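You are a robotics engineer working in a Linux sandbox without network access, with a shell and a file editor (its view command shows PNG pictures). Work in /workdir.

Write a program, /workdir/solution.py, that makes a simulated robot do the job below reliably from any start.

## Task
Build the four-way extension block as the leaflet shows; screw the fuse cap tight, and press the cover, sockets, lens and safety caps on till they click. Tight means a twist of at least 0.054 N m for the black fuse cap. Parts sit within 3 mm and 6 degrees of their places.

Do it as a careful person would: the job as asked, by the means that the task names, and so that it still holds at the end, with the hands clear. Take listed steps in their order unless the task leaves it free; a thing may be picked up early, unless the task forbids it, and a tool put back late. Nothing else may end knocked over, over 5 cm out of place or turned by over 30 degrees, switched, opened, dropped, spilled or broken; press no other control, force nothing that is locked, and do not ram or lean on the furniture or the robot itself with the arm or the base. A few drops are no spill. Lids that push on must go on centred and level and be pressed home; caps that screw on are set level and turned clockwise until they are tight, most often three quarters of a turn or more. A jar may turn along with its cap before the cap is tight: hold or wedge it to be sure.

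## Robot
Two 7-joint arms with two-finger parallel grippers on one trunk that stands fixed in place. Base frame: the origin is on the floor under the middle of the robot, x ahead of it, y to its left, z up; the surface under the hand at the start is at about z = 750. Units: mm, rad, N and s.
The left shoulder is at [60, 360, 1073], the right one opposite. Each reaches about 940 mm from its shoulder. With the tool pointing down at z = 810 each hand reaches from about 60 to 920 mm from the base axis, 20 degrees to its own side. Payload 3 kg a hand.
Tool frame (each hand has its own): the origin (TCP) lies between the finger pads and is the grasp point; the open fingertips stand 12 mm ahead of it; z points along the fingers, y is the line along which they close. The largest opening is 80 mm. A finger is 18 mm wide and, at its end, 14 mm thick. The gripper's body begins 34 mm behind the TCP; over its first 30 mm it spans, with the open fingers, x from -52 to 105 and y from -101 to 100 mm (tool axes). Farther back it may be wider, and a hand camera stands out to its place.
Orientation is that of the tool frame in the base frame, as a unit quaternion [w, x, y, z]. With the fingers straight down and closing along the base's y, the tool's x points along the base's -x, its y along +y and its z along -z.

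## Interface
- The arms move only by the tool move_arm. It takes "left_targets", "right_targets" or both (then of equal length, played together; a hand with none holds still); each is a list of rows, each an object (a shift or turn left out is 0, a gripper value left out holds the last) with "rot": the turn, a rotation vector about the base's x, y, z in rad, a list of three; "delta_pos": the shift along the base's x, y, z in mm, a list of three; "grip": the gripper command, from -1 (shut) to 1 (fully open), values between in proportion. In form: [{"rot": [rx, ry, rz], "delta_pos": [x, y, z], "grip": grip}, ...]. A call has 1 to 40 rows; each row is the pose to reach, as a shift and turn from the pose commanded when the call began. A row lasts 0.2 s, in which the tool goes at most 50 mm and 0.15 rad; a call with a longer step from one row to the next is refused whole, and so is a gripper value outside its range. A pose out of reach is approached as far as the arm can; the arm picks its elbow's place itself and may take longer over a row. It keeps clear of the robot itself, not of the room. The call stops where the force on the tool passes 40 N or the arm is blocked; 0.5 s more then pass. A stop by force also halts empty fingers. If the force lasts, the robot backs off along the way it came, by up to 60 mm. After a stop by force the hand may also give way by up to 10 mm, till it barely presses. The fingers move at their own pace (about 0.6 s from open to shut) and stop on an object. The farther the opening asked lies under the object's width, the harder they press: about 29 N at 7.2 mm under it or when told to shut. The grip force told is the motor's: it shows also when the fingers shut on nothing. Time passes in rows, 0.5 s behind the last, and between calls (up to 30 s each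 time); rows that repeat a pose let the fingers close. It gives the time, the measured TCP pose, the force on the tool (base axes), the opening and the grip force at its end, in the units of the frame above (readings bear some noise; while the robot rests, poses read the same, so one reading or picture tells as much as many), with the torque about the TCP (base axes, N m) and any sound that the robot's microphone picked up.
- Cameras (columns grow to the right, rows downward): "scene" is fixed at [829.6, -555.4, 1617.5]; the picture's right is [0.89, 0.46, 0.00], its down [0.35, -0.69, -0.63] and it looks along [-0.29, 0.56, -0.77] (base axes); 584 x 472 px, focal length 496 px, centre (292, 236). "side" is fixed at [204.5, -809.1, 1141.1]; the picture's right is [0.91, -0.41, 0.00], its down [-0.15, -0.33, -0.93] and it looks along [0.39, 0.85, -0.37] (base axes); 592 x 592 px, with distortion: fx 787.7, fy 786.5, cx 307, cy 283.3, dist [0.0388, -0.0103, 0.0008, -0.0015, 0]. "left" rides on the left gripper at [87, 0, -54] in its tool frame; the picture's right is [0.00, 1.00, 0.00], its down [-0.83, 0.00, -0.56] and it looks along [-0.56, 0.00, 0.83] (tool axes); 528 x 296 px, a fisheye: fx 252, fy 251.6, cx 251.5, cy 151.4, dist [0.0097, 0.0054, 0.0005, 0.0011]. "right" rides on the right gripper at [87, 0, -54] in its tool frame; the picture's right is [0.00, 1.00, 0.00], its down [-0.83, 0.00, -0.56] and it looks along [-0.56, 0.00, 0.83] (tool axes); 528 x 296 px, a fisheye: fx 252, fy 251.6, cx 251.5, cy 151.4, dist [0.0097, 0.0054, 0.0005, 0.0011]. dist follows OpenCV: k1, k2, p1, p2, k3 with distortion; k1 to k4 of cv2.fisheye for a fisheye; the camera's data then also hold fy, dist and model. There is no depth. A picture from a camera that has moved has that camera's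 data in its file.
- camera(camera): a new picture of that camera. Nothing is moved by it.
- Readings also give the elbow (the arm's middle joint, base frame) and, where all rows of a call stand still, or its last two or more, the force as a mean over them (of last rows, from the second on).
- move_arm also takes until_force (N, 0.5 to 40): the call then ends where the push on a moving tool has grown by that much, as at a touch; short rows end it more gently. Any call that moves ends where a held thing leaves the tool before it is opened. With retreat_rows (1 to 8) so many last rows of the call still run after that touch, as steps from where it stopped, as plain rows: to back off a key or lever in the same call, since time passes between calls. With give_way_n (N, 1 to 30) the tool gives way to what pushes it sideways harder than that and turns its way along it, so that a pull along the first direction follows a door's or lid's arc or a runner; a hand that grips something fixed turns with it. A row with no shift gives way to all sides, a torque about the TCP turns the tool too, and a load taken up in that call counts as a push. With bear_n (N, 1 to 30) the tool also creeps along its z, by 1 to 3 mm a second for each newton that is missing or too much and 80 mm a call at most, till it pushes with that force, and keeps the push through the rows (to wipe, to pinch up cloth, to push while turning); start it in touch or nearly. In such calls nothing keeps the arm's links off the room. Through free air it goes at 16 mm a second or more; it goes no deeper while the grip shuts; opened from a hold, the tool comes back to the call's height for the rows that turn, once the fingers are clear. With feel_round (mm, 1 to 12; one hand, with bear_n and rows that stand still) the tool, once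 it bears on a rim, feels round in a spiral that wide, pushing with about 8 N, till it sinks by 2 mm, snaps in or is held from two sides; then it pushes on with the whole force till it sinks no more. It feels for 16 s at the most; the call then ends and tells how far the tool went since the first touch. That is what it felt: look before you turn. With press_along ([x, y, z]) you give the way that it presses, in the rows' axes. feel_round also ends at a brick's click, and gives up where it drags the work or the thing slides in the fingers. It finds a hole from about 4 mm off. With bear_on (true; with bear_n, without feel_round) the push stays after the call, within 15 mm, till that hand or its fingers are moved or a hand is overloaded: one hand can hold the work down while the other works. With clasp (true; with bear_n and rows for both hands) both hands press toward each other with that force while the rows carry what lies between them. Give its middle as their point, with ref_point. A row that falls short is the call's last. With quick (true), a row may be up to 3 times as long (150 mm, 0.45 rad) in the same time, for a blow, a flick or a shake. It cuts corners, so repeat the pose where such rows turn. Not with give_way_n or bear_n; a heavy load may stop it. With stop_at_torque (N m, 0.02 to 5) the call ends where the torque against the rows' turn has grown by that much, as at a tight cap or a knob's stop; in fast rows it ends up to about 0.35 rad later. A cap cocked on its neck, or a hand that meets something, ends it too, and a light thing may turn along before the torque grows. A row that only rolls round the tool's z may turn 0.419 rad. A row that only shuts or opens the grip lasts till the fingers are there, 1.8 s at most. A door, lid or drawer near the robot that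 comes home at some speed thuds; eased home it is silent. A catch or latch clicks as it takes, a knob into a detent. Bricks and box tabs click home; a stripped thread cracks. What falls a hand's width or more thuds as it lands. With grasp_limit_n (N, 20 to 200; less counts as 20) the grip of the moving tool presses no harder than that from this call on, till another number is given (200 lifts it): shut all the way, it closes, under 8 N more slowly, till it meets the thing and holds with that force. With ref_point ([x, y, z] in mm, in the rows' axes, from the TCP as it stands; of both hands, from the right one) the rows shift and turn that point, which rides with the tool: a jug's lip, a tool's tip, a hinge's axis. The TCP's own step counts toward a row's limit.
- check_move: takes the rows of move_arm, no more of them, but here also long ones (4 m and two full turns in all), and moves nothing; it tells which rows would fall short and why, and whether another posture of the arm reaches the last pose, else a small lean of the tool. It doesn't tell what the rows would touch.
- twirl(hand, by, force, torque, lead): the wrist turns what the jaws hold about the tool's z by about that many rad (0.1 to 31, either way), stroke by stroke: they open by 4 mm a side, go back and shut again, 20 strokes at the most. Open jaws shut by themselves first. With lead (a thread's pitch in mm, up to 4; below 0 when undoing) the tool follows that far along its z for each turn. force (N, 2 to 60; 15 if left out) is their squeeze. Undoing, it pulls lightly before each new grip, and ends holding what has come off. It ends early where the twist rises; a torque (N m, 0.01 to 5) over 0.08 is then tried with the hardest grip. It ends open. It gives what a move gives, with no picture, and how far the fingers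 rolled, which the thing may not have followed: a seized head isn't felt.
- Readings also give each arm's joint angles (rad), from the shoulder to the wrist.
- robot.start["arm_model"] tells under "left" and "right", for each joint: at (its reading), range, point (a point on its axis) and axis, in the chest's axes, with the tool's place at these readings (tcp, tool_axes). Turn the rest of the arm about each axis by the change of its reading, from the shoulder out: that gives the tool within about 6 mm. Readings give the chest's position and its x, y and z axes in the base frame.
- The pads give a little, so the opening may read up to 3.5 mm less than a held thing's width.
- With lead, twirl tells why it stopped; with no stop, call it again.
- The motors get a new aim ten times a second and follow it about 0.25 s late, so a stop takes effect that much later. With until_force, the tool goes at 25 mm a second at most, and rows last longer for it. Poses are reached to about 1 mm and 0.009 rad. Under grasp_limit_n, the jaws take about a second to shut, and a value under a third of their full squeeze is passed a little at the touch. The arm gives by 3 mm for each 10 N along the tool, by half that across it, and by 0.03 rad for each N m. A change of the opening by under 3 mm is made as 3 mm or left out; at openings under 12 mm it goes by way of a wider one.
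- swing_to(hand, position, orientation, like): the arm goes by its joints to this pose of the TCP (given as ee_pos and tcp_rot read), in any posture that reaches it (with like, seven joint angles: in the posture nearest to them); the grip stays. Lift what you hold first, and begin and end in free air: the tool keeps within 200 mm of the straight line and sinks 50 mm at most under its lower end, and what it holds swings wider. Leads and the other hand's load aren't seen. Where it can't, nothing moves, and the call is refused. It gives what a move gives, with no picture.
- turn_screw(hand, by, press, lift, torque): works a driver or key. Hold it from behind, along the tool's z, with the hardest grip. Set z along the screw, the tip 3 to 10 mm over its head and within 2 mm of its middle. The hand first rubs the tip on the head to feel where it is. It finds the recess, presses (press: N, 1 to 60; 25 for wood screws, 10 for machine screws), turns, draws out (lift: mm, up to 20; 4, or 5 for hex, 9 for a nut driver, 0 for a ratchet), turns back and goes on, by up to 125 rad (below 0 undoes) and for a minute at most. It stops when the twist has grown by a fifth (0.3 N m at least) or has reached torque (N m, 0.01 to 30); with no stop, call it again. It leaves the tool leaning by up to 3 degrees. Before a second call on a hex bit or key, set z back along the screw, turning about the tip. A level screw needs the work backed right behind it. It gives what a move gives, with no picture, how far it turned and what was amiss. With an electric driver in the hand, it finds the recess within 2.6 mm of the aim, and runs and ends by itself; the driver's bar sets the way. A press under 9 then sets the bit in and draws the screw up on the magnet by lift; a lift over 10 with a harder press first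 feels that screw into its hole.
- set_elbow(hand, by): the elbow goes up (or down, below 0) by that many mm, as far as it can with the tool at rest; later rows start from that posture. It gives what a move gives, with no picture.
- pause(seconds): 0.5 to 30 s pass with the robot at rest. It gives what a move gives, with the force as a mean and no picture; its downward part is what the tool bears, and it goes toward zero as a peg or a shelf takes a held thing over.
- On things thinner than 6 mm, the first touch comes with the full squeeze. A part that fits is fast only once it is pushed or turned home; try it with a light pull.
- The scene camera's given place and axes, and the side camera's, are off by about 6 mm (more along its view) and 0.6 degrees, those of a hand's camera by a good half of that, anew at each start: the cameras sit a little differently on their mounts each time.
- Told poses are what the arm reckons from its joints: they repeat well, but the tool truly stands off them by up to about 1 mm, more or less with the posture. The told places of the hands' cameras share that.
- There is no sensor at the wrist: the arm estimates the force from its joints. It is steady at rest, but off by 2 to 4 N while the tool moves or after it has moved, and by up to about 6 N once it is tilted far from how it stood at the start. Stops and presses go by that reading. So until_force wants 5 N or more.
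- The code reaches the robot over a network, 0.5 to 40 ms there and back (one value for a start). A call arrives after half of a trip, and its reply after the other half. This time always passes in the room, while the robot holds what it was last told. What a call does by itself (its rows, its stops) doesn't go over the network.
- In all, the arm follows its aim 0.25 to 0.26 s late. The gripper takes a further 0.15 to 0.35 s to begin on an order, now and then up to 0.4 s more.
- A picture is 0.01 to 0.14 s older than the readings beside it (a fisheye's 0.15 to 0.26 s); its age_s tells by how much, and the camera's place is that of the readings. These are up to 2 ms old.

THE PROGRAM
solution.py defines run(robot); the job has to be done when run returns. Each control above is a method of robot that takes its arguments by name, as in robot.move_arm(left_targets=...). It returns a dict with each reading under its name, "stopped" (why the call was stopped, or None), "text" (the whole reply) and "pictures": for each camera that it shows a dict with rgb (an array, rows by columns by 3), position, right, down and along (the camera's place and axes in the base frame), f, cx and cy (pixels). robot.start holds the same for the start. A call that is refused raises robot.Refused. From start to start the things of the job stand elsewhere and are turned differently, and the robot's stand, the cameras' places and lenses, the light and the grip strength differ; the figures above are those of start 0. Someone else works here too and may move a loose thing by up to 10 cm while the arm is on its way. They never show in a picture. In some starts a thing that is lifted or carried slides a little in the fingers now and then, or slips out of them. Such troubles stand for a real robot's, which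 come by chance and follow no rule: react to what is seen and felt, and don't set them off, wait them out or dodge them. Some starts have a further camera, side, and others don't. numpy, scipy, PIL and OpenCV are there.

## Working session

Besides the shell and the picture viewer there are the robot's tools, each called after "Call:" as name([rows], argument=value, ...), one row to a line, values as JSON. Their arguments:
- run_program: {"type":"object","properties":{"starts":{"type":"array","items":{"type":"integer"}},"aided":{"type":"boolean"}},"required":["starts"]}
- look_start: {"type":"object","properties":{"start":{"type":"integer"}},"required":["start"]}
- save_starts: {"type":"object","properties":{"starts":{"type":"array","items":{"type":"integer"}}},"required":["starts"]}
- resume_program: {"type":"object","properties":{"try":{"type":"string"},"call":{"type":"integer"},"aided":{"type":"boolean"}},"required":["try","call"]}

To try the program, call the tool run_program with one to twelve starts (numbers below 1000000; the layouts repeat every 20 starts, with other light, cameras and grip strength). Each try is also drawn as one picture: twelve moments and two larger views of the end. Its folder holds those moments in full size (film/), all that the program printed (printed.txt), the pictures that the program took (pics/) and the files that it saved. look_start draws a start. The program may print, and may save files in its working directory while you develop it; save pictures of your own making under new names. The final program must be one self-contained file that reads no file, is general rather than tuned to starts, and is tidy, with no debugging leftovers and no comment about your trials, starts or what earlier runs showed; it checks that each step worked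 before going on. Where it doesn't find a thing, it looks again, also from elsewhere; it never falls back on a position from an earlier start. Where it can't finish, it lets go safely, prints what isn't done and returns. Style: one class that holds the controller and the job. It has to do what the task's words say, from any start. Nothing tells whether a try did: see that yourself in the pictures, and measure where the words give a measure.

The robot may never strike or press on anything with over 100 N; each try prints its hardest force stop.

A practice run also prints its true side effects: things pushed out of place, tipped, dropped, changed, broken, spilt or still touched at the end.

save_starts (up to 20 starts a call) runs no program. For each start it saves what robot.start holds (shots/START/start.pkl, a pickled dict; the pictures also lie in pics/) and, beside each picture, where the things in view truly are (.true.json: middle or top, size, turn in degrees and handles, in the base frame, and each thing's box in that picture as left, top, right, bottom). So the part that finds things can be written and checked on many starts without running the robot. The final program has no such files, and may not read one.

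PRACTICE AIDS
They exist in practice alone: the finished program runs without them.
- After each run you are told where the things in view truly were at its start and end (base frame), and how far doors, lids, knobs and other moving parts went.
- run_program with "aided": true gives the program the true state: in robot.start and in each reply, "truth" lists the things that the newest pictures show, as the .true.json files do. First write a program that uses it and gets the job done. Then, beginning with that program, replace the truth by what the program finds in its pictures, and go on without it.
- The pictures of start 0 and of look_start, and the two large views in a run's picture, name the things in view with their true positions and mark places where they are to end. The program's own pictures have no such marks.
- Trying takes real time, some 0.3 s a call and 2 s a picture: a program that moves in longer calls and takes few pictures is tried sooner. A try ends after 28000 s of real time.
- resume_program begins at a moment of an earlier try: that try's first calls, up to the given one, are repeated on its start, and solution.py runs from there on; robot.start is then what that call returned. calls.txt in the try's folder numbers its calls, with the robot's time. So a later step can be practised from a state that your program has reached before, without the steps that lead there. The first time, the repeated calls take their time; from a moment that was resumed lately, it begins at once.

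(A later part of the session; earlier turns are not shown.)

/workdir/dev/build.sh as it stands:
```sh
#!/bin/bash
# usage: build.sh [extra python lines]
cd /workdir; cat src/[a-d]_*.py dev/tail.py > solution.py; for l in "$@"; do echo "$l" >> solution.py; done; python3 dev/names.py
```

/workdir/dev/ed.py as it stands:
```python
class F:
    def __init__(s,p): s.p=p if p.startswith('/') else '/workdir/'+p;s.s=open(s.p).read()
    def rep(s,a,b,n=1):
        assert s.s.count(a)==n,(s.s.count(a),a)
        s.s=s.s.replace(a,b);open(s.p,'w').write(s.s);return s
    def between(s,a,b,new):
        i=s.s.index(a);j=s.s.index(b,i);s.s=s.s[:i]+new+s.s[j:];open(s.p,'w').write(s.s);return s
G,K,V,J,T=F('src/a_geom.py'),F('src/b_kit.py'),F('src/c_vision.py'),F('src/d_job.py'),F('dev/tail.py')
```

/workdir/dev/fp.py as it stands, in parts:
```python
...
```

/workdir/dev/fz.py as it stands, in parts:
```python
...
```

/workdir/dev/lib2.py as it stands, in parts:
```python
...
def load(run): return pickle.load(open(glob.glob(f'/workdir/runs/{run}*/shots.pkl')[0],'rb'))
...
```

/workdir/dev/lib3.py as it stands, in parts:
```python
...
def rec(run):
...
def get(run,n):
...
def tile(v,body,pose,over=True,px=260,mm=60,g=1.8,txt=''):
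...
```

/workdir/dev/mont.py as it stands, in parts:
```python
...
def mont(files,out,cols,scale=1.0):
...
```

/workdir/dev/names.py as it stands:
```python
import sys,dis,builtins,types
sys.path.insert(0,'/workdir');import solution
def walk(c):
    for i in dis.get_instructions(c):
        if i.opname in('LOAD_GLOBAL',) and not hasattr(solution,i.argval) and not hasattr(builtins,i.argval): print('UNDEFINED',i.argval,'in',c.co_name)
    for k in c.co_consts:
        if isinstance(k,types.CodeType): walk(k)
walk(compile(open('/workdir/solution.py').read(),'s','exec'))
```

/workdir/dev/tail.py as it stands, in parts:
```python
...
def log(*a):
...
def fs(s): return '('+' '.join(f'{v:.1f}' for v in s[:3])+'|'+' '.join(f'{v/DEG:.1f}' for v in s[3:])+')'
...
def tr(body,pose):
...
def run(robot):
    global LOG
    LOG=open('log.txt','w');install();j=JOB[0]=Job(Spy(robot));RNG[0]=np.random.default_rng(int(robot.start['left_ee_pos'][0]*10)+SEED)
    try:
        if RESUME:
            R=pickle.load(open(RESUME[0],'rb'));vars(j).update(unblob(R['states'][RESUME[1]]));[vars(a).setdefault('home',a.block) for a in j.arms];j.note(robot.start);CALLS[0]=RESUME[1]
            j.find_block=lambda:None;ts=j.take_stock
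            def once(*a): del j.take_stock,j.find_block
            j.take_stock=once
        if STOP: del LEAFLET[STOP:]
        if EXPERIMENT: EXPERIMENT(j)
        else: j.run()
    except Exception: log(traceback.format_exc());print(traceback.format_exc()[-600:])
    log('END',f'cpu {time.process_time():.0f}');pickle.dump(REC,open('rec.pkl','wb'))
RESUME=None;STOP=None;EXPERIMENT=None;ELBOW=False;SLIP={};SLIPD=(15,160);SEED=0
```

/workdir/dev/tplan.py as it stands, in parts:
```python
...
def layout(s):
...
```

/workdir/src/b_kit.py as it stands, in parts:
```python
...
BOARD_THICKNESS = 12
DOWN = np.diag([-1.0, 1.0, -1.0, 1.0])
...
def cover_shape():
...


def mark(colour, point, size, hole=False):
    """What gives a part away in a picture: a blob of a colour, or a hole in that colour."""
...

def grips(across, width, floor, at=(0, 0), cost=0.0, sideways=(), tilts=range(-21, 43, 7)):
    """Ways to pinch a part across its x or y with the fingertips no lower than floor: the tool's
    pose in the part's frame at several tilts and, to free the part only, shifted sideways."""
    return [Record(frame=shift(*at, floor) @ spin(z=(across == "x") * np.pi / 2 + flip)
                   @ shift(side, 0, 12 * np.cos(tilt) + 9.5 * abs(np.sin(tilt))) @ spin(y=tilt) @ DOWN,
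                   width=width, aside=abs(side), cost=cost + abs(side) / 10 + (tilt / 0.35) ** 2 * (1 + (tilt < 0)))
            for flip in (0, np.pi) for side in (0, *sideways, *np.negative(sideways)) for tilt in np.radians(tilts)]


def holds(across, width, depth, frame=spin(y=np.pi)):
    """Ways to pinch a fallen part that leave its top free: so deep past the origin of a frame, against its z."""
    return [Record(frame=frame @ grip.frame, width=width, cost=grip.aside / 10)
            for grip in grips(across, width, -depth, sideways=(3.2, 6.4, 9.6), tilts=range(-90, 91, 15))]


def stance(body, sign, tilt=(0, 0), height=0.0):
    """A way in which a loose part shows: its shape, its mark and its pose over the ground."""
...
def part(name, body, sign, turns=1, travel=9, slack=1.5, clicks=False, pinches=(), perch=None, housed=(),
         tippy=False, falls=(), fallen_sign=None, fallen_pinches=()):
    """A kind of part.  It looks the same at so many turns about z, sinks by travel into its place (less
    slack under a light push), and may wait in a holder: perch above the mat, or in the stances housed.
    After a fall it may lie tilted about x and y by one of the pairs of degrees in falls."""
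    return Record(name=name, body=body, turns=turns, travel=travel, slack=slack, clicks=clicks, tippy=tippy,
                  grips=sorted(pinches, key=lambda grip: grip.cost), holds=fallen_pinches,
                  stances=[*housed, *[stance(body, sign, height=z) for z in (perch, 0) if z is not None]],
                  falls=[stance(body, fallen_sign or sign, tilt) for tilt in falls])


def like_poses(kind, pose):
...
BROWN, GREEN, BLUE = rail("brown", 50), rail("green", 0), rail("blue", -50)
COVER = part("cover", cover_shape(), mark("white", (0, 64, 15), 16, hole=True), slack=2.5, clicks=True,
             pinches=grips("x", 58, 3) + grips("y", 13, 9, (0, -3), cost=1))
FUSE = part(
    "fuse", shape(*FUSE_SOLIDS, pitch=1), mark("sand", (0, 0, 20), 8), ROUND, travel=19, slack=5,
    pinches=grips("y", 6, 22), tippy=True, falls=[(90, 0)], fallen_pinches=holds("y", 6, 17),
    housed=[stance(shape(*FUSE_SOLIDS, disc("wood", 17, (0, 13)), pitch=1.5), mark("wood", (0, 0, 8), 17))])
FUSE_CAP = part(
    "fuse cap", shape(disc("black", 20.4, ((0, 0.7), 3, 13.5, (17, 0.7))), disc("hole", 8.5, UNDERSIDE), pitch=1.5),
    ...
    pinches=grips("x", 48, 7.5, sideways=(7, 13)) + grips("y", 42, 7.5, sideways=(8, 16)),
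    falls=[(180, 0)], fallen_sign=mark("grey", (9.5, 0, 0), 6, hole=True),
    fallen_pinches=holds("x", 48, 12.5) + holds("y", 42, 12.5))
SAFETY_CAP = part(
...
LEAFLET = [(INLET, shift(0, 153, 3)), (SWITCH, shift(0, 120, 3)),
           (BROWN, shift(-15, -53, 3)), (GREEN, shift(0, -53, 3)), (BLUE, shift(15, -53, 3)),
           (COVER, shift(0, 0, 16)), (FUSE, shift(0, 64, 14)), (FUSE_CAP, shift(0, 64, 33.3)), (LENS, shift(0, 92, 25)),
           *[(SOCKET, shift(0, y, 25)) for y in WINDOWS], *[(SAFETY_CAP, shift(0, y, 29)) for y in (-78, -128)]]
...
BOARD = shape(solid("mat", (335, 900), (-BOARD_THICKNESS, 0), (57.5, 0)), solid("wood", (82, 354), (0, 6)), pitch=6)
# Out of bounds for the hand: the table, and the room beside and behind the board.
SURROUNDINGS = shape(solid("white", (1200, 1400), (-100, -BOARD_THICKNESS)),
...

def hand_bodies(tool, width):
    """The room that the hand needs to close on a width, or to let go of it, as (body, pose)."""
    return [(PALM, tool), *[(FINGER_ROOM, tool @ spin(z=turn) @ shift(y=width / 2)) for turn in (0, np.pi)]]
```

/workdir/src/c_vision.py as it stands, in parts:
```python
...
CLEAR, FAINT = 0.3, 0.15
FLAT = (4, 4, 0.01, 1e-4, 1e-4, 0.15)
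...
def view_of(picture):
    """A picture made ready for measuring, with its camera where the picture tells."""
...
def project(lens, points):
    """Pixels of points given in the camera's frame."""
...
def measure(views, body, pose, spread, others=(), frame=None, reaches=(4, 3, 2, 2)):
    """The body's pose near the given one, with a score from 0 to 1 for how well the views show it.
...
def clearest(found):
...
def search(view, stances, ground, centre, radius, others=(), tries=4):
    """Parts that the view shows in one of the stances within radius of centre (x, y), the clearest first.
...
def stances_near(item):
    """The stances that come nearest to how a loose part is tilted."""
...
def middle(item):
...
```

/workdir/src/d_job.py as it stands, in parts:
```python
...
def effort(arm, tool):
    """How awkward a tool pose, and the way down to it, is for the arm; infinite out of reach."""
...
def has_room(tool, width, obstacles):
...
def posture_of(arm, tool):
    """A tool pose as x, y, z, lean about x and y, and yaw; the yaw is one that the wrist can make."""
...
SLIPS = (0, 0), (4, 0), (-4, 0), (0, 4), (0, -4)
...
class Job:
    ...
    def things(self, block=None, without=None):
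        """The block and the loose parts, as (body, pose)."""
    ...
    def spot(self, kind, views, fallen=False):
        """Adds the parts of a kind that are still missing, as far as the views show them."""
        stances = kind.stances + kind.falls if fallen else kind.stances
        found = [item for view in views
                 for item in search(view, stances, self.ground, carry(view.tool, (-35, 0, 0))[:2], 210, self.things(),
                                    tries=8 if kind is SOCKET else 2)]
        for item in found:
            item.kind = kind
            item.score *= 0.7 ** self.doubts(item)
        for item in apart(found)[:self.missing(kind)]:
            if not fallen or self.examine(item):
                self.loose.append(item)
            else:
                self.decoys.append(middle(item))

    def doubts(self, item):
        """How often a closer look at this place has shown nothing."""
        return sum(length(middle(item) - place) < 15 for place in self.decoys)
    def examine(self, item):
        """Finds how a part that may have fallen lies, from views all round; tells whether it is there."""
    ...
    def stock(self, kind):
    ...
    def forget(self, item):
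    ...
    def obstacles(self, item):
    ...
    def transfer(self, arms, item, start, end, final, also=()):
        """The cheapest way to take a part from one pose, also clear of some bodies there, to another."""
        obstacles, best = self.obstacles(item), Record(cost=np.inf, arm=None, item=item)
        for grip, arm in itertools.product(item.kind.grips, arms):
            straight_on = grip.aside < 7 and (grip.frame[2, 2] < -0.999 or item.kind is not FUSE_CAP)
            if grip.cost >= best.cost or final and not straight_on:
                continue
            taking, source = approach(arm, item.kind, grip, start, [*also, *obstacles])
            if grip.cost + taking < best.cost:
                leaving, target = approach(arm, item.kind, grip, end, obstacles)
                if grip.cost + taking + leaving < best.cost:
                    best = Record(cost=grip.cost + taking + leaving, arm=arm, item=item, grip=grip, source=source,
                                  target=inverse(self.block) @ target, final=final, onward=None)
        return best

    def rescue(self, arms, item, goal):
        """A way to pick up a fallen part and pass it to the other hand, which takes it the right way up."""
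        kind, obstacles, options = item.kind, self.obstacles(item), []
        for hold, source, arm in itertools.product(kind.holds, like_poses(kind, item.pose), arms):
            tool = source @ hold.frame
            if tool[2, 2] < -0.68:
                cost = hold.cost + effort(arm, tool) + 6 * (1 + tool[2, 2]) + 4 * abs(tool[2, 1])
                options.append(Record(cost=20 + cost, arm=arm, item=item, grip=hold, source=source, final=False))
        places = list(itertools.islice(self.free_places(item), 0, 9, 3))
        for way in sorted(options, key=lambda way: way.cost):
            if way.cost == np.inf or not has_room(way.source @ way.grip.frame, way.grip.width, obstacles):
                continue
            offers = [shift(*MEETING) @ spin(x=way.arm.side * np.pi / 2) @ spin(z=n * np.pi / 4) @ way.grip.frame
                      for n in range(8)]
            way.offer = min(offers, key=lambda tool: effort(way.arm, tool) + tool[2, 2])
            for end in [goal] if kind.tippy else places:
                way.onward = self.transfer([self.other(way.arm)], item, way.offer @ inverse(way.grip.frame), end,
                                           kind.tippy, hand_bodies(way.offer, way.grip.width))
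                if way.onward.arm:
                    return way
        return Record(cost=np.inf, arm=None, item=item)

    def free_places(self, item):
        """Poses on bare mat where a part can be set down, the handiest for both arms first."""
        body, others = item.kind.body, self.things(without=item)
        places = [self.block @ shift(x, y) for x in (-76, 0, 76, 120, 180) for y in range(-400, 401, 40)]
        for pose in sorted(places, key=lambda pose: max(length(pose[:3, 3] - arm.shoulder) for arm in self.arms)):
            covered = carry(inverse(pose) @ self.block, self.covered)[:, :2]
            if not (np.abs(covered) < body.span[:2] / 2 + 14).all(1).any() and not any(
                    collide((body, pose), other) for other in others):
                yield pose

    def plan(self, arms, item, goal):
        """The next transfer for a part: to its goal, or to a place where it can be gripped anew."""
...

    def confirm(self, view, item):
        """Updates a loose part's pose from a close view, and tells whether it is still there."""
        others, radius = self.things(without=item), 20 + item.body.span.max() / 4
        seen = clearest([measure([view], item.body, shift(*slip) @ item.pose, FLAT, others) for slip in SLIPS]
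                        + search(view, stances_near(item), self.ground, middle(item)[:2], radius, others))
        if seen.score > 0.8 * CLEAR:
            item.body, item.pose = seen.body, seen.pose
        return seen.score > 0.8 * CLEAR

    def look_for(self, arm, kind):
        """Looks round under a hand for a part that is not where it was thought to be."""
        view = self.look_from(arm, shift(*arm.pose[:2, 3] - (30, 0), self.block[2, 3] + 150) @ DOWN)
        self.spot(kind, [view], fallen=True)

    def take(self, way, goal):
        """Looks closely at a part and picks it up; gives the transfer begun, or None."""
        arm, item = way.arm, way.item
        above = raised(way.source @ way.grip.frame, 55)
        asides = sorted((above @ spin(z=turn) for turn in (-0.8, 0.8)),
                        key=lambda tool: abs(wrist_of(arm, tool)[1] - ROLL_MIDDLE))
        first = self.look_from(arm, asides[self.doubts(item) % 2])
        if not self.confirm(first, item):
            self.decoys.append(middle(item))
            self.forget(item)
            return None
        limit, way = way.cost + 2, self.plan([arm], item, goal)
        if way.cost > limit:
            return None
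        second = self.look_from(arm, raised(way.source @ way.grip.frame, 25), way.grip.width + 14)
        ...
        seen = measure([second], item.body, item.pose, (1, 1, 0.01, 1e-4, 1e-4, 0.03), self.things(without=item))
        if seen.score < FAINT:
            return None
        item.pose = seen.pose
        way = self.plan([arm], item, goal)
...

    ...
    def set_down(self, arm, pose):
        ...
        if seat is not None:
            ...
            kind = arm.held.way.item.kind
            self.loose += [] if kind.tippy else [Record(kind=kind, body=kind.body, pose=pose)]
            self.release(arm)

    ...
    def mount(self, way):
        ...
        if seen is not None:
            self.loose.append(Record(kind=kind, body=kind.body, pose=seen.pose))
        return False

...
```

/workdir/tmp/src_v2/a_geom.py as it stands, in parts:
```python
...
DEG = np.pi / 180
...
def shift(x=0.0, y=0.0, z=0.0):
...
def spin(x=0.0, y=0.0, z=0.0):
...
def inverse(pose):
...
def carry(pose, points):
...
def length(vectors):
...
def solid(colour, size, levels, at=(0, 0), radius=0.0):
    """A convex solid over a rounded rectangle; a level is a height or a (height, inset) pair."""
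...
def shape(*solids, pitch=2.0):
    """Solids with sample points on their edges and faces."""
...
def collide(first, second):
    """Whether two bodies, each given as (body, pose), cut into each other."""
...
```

```bash
cd /workdir && cp -r src tmp/src_v3 && cd dev && cat > e_.py <<'E'
from ed import *
K.between('def grips(','def holds(','''def grips(across, width, floor, at=(0, 0), cost=0.0, sideways=(), tilts=range(-21, 50, 7), exact=True):
    """Ways to pinch a part across its x or y with the fingertips no lower than floor: the tool's pose in
    the part's frame at several tilts and shifts sideways.  A grip that is not exact only fetches the part."""
    return [Record(frame=shift(*at, floor) @ spin(z=(across == "x") * np.pi / 2 + flip)
                   @ shift(side, 0, 12 * np.cos(tilt) + 9.5 * abs(np.sin(tilt))) @ spin(y=tilt) @ DOWN,
                   width=width, aside=abs(side), exact=exact and abs(side) < 7,
                   cost=cost + abs(side) / 10 + (tilt / 0.35) ** 2 * (1 + (tilt < 0)))
            for flip in (0, np.pi) for side in (0, *sideways, *np.negative(sideways)) for tilt in np.radians(tilts)]


''')
K.between('COVER = part(','FUSE = part(','''COVER = part(
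    "cover", cover_shape(), mark("white", (0, 64, 15), 16, hole=True), slack=2.5, clicks=True,
    pinches=grips("x", 58, 3, sideways=(50,)) + grips("y", 13, 9, (0, -3), cost=1)
    + [grip for y, bar in ((-53, 13), (-103, 13), (-155.75, 18.5), (147.75, 34.5))
       for grip in grips("y", bar, 5, (0, y), cost=abs(y) / 20, exact=False)],
    falls=[(0, 25), (0, -25)])
''')
K.rep('''    falls=[(180, 0)], fallen_sign=mark("grey", (9.5, 0, 0), 6, hole=True),
''','''    falls=[(25, 0), (0, 25), (180, 0), (155, 0), (0, 155)], fallen_sign=mark("grey", (9.5, 0, 0), 6, hole=True),
''')
K.rep('''falls=[stance(body, fallen_sign or sign, tilt) for tilt in falls])''','''falls=[stance(body, fallen_sign if fallen_sign and length(tilt) > 30 else sign, tilt)
                         for tilt in falls])''')
K.between('# Out of bounds','def hand_bodies','''# Out of bounds for the hand: the table, the leaflet's stand and the room beside the board.
SURROUNDINGS = shape(solid("white", (1200, 1400), (-100, -BOARD_THICKNESS)),
                     *[solid("white", (300, 530), (-BOARD_THICKNESS, z), (380 + 0.55 * z, 0))
                       for z in range(30, 331, 50)],
                     *[solid("white", (1200, 200), (-BOARD_THICKNESS, 500), (0, y)) for y in (-660, 660)], pitch=40)


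''')
J.rep('straight_on = grip.aside < 7 and','straight_on = grip.exact and')
J.rep('(-76, 0, 76, 120, 180)','(-76, 0, 90, 130, 180)')
E
python3 e_.py; cat > t9.py <<'E'
from lib3 import *
from tplan import layout
ims=[]
for s in (7,0,8,3):
    j=layout(s);st=pickle.load(open(f'../shots/{s}/start.pkl','rb'));v=view_of(st['pictures']['scene'])
    im=np.ascontiguousarray(st['pictures']['scene']['rgb'][...,::-1])
    for y in(-265,265):
        P=[]
        for z in range(30,331,50): P+=[(230+.55*z,y,max(z-50,-12)),(230+.55*z,y,z)]
        cv2.polylines(im,[project(v.lens,carry(inverse(v.eye)@j.block,P)).astype(np.int32)],False,(0,0,255))
    ims.append(im)
cv2.imwrite('../tmp/m.png',np.vstack([np.hstack(ims[:2]),np.hstack(ims[2:])]))
E
python3 t9.py
```

```text
(no output)
```

View /workdir/tmp/m.png

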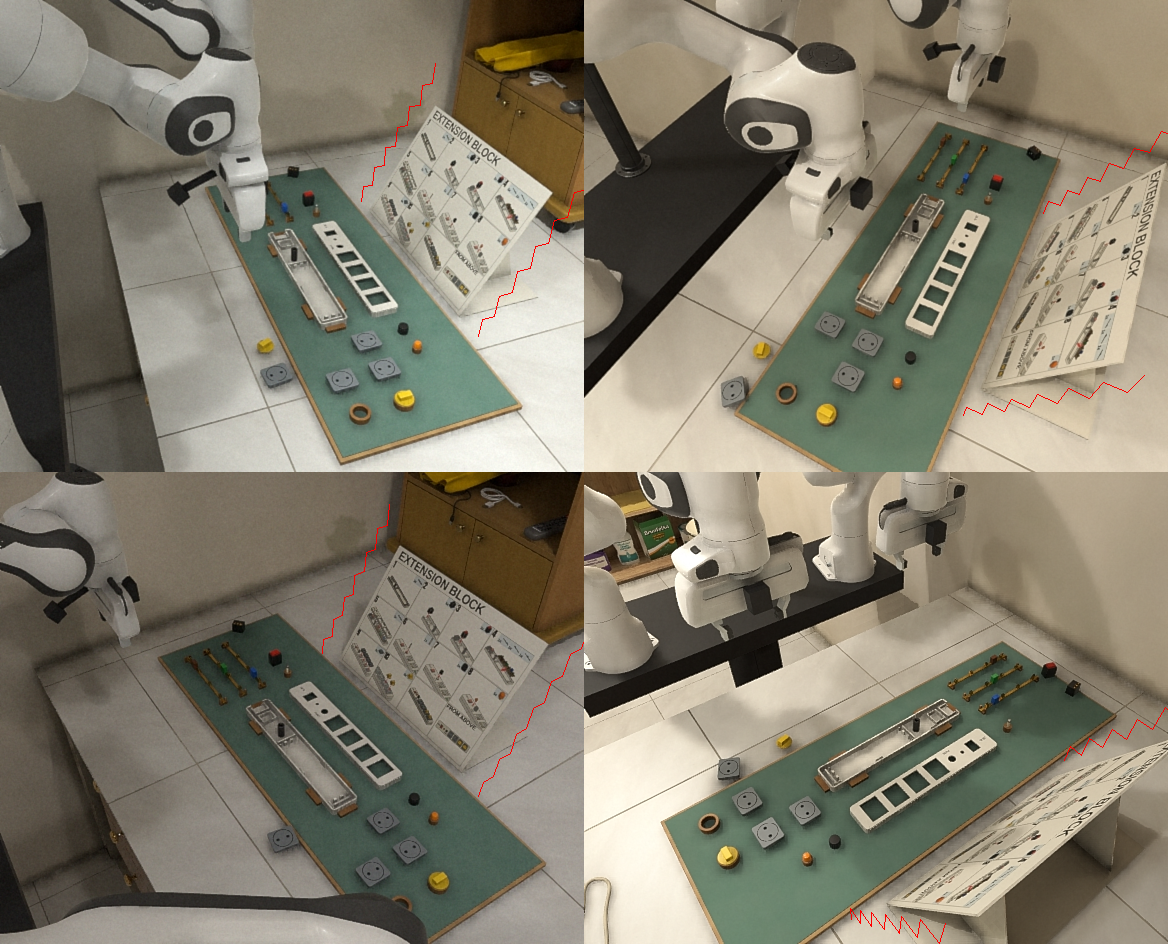

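```bash
cd /workdir/dev && cat > e_.py <<'E'
from ed import *
K.rep('(300, 530)','(300, 490)')
J.between('    def confirm(','    def look_for','''    def confirm(self, view, item):
        """Updates a loose part's pose from a close view; tells whether it shows clearly where it was."""
        others, radius = self.things(without=item), 20 + item.body.span.max() / 4
        seen = clearest([measure([view], item.body, shift(*slip) @ item.pose, FLAT, others) for slip in SLIPS]
                        + search(view, stances_near(item), self.ground, middle(item)[:2], radius, others))
        if seen.score < (0.8 if item.examined else 1.2) * CLEAR or length(middle(seen) - middle(item)) > 20:
            return False
        item.body, item.pose = seen.body, seen.pose
        return True

''')
J.rep('''        if not self.confirm(first, item):
            self.decoys.append(middle(item))
            self.forget(item)
            return None
''','''        if not self.confirm(first, item):
            return self.doubt(item)
''')
J.rep('''        if seen.score < FAINT:
            return None
        item.pose''','''        if seen.score < (FAINT if item.examined else 0.85 * CLEAR):
            return self.doubt(item)
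        item.pose''')
J.rep('''            item.kind = kind
''','''            item.kind, item.examined = kind, fallen
''')
J.rep('''            else:
                self.decoys.append(middle(item))

''','''            else:
                self.doubt(item)

    def doubt(self, item):
        """Gives up a finding that a closer look has not borne out."""
        self.decoys.append(middle(item))
        self.forget(item)

''')
J.rep('Record(kind=kind, body=kind.body, pose=pose)','Record(kind=kind, body=kind.body, pose=pose, examined=False)')
J.rep('Record(kind=kind, body=kind.body, pose=seen.pose)','Record(kind=kind, body=kind.body, pose=seen.pose, examined=True)')
T.rep("[vars(a).setdefault('home',a.block) for a in j.arms]","[vars(a).setdefault('examined',False) for a in j.loose]")
E
python3 e_.py; cat > ex.py <<'E'
from lib3 import *
def tilt(p): return np.arccos(np.clip(p[2,2],-1,1))/DEG
ims=[]
for run in sys.argv[1:]:
    run,*only=run.split(':')
    R=rec(run);N=[n for n in sorted(R['views']) if get(run,n)[0].who.endswith('examine')]
    for i in range(0,len(N),3):
        if only and str(N[i+2]) not in only: continue
        vs=[get(run,n)[0] for n in N[i:i+3]];v,j,arm=get(run,N[i+2]);k=LEAFLET[len(j.fitted)][0]
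        c=np.mean([v.tool[:3,3] for v in vs],0);c[2]=770;q=list(vs);j.look_from=lambda *a:q.pop(0);t0=time.process_time()
        it=Record(kind=k,body=k.body,pose=shift(*c));r=j.examine(it)
        print(run,N[i+2],k.name,r,f'tilt {tilt(it.pose):.0f}',tr(it.body,it.pose),f'{measure(vs,it.body,it.pose,FLAT,j.things()).score:.2f} {time.process_time()-t0:.0f}s',end=' ')
        ims+=[tile(v,it.body,it.pose,mm=k.body.span.max()*1.5+15) for v in vs]
        if r:
            j.loose.append(it);w=j.plan(j.arms,it,LEAFLET[len(j.fitted)][1]);print(w.arm and (w.arm.name,round(w.cost,1),w.grip.width,w.final,fs(posture_of(w.arm,w.source@w.grip.frame))),end='')
        print()
mont(ims,'/workdir/tmp/m.png',6)
E
python3 ex.py 017_start79 017_start85 017_start83:289
```

```text
017_start79 110 inlet True tilt 0 T-err(-0.3 -0.3 1.1) yaw -0 Ttilt 0 0.55 12s ('left', np.float64(0.6), 28, True, '(709.7 478.7 788.7|-0.0 -0.0 0.8)')
017_start79 251 blue rail True tilt 93 T-err(1.8 0.9 -0.8) yaw -175 Ttilt 105 0.36 8s ('left', np.float64(20.6), 3, False, '(627.6 453.0 777.9|-0.3 3.3 89.6)')
017_start79 470 socket True tilt 33 T-err(-0.1 0.3 0.4) yaw 0 Ttilt 33 0.65 32s ('right', np.float64(0.6), 48, True, '(457.5 -106.7 776.8|0.0 -26.2 0.0)')
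017_start79 603 socket True tilt 33 T-err(-0.4 0.4 0.2) yaw 0 Ttilt 32 0.68 27s ('right', np.float64(0.7), 48, True, '(457.3 -106.5 776.6|-0.1 -25.5 0.1)')
017_start79 650 socket True tilt 33 T-err(-0.2 0.4 0.2) yaw 0 Ttilt 32 0.68 30s ('right', np.float64(0.7), 48, True, '(457.4 -106.7 776.6|0.3 -25.8 0.1)')
017_start85 728 safety cap True tilt 0 T-err(0.2 1.1 0.3) yaw -0 Ttilt 0 0.51 9s ('right', np.float64(0.5), 11.5, True, '(617.2 -378.9 792.1|-0.0 -0.0 -0.0)')
017_start85 743 safety cap True tilt 34 T-err(0.3 -0.1 0.6) yaw -1 Ttilt 33 0.61 10s ('right', np.float64(4.1), 24, True, '(444.0 -320.5 776.3|-6.0 0.4 -93.5)')
017_start83 289 cover False tilt 0 T-err(-118.0 98.5 8.5) yaw 1 Ttilt 0 0.00 3s 
```

```bash
cd /workdir/dev && export OMP_NUM_THREADS=1; (timeout 560 python3 fz.py 1 8 3,8 cover inlet switch fuse_cap lens fuse > ../tmp/b1.txt 2>&1 &) ; timeout 280 python3 fp.py 1; timeout 280 python3 fp.py 2; cat ../tmp/b1.txt
```

```text
inlet 90:NONE 0s | 90:l w28 c20.6 t0 > w28 c6.6 0s | 90:l w20 c20.8 t15 > w20 c1.7 0s | 90:l w20 c20.9 t15 > w20 c1.5 0s | 180:l w20 c20.2 t0 > w28 c0.6 0s
switch 90:l w26 c21.5 t15 > w26 c0.9 1s | 90:l w20 c20.5 t0 > w20 c2.1 0s | 180:l w26 c20.3 t0 > w26 c0.5 0s
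brown rail 90:l w3 c20.3 t0 > w16 c3.1 0s | 90:l w3 c20.3 t0 > w16 c0.6 0s
green rail 90:l w3 c20.2 t0 > w16 c2.8 0s | 90:l w3 c20.3 t0 > w16 c2.8 0s
cover 25:l w13 c1.6 t25 direct 0s | 25:l w13 c1.5 t25 direct 0s
fuse 90:l w6 c21.3 t0 > w6 c1.9 2s
fuse cap 90:r w21 c21.0 t15 > w21 c0.4 4s | 180:r w21 c20.2 t0 > w21 c0.5 2s
lens 55:NONE 7s | 90:NONE 5s | 180:r w6 c20.2 t0 > w13 c0.5 5s
socket 25:r w48 c1.1 t25 direct 0s | 25:r w42 c0.5 t25 direct 0s | 180:r w48 c20.3 t0 > w42 c0.6 1s | 155:r w48 c20.3 t5 > w42 c0.5 1s | 155:r w42 c20.7 t10 > w48 c0.7 1s
safety cap 34:NONE 0s | 134:r w23.5 c20.4 t1 > w11.5 c0.5 0s | 180:r w23.5 c20.3 t0 > w11.5 c0.9 0s
inlet 90:NONE 0s | 90:l w28 c20.6 t0 > w28 c6.6 0s | 90:NONE 0s | 90:l w20 c21.5 t15 > w20 c1.7 0s | 180:l w20 c20.3 t0 > w28 c0.5 0s
switch 90:l w26 c20.6 t0 > w26 c3.2 0s | 90:l w20 c20.2 t0 > w20 c4.6 1s | 180:l w20 c20.3 t0 > w26 c0.6 0s
brown rail 90:l w3 c20.4 t0 > w16 c0.6 0s | 90:NONE 0s
green rail 90:l w3 c20.3 t0 > w16 c2.8 0s | 90:l w3 c20.2 t0 > w16 c2.8 0s
cover 25:l w13 c1.6 t25 direct 0s | 25:l w13 c1.8 t25 direct 0s
fuse 90:l w6 c21.3 t0 > w6 c0.5 1s
fuse cap 90:r w21 c21.5 t15 > w21 c0.4 6s | 180:r w21 c20.3 t0 > w21 c0.6 1s
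lens 55:r w13 c1.3 t48 direct 0s | 90:NONE 5s | 180:r w6 c20.3 t0 > w13 c0.5 3s
socket 25:r w48 c0.8 t18 direct 0s | 25:r w42 c0.6 t25 direct 0s | 180:r w48 c20.3 t0 > w42 c0.6 1s | 155:r w48 c21.4 t5 > w42 c0.7 1s | 155:r w42 c20.3 t5 > w48 c0.5 2s
safety cap 34:l w24 c2.7 t20 direct 0s | 134:r w23.5 c20.3 t1 > w11.5 c0.5 0s | 180:r w23.5 c20.2 t0 > w11.5 c0.5 0s
3 inlet(912.9 505.8) inlet(899.6 481.4) inlet(871.0 489.5) switch(834.2 514.5) switch(814.1 515.2)
8 inlet(888.8 667.1) inlet(878.5 647.4) inlet(888.9 652.6) inlet(826.4 640.9) inlet(863.2 656.9) fuse cap(885.4 3.2) fuse cap(883.8 -3.9) lens(920.4 -56.4)
13 96
```

```bash
cd /workdir/dev && cat > t9.py <<'E'
from lib3 import *
from tplan import layout
for n,f in ((8,1),(8,0),(13,0)):
    kind,goal=LEAFLET[n];j=layout(1)
    for k,g in LEAFLET[:n+1]: j.forget(j.stock(k)[0])
    j.fitted=LEAFLET[:n];it=Record(kind=kind,body=kind.body,pose=j.block@shift(120,-100)@spin(z=1)@kind.falls[f].rest);obs=j.obstacles(it);arm=j.arms[1];o=[]
    for hold in kind.holds:
        for s in like_poses(kind,it.pose):
            t=s@hold.frame
            if t[2,2]<-.68 and abs(t[2,1])<.1 and effort(arm,t)<9:
                c=[(i,k) for i,ob in enumerate(obs) for k,h in enumerate(hand_bodies(t,hold.width)) if collide(ob,h)]
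                if not c:
                    ok=[g for g in kind.grips if any(has_room(p@g.frame,g.width,hand_bodies(t,hold.width)) for p in like_poses(kind,s)[::3])]
                    o.append((round(np.arccos(-t[2,2])/DEG),round(np.arccos(-hold.frame[2,2])/DEG),round(hold.cost,1),len(ok)))
    print(kind.name,f,o)
E
python3 t9.py | sed 's/np.float64//g'
```

```text
lens 1 [(0, 90, 0.6, 66), (0, 90, 1.0, 66), (0, 90, (0.6), 22), (0, 90, (1.0), 26), (15, 105, (1.0), 66), (0, 90, 0.6, 66), (0, 90, 1.0, 66), (0, 90, (0.6), 22), (0, 90, (1.0), 26), (15, 105, (1.0), 66)]
lens 0 []
safety cap 0 []
```

```bash
cd /workdir/dev && cat > e_.py <<'E'
from ed import *
J.rep('''        places = list(itertools.islice(self.free_places(item), 0, 9, 3))
''','''        places = [place @ spin(z=turn) for place in itertools.islice(self.free_places(item), 0, 9, 3)
                  for turn in (0, np.pi)]
''')
T.rep("    try:\n        if RESUME:","    if NSLIP: SLIP.update({str(k):1 for k in RNG[0].choice(POOL,NSLIP,replace=False)});log('SLIP',SLIP)\n    try:\n        if RESUME:")
T.rep("SEED=0\n","SEED=0;NSLIP=0;POOL=['inlet','switch','green rail','brown rail','cover','fuse','fuse cap','lens','socket','safety cap']\n")
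E
python3 e_.py; cd ..; dev/build.sh "NSLIP=3"
```

```text
(no output)
```

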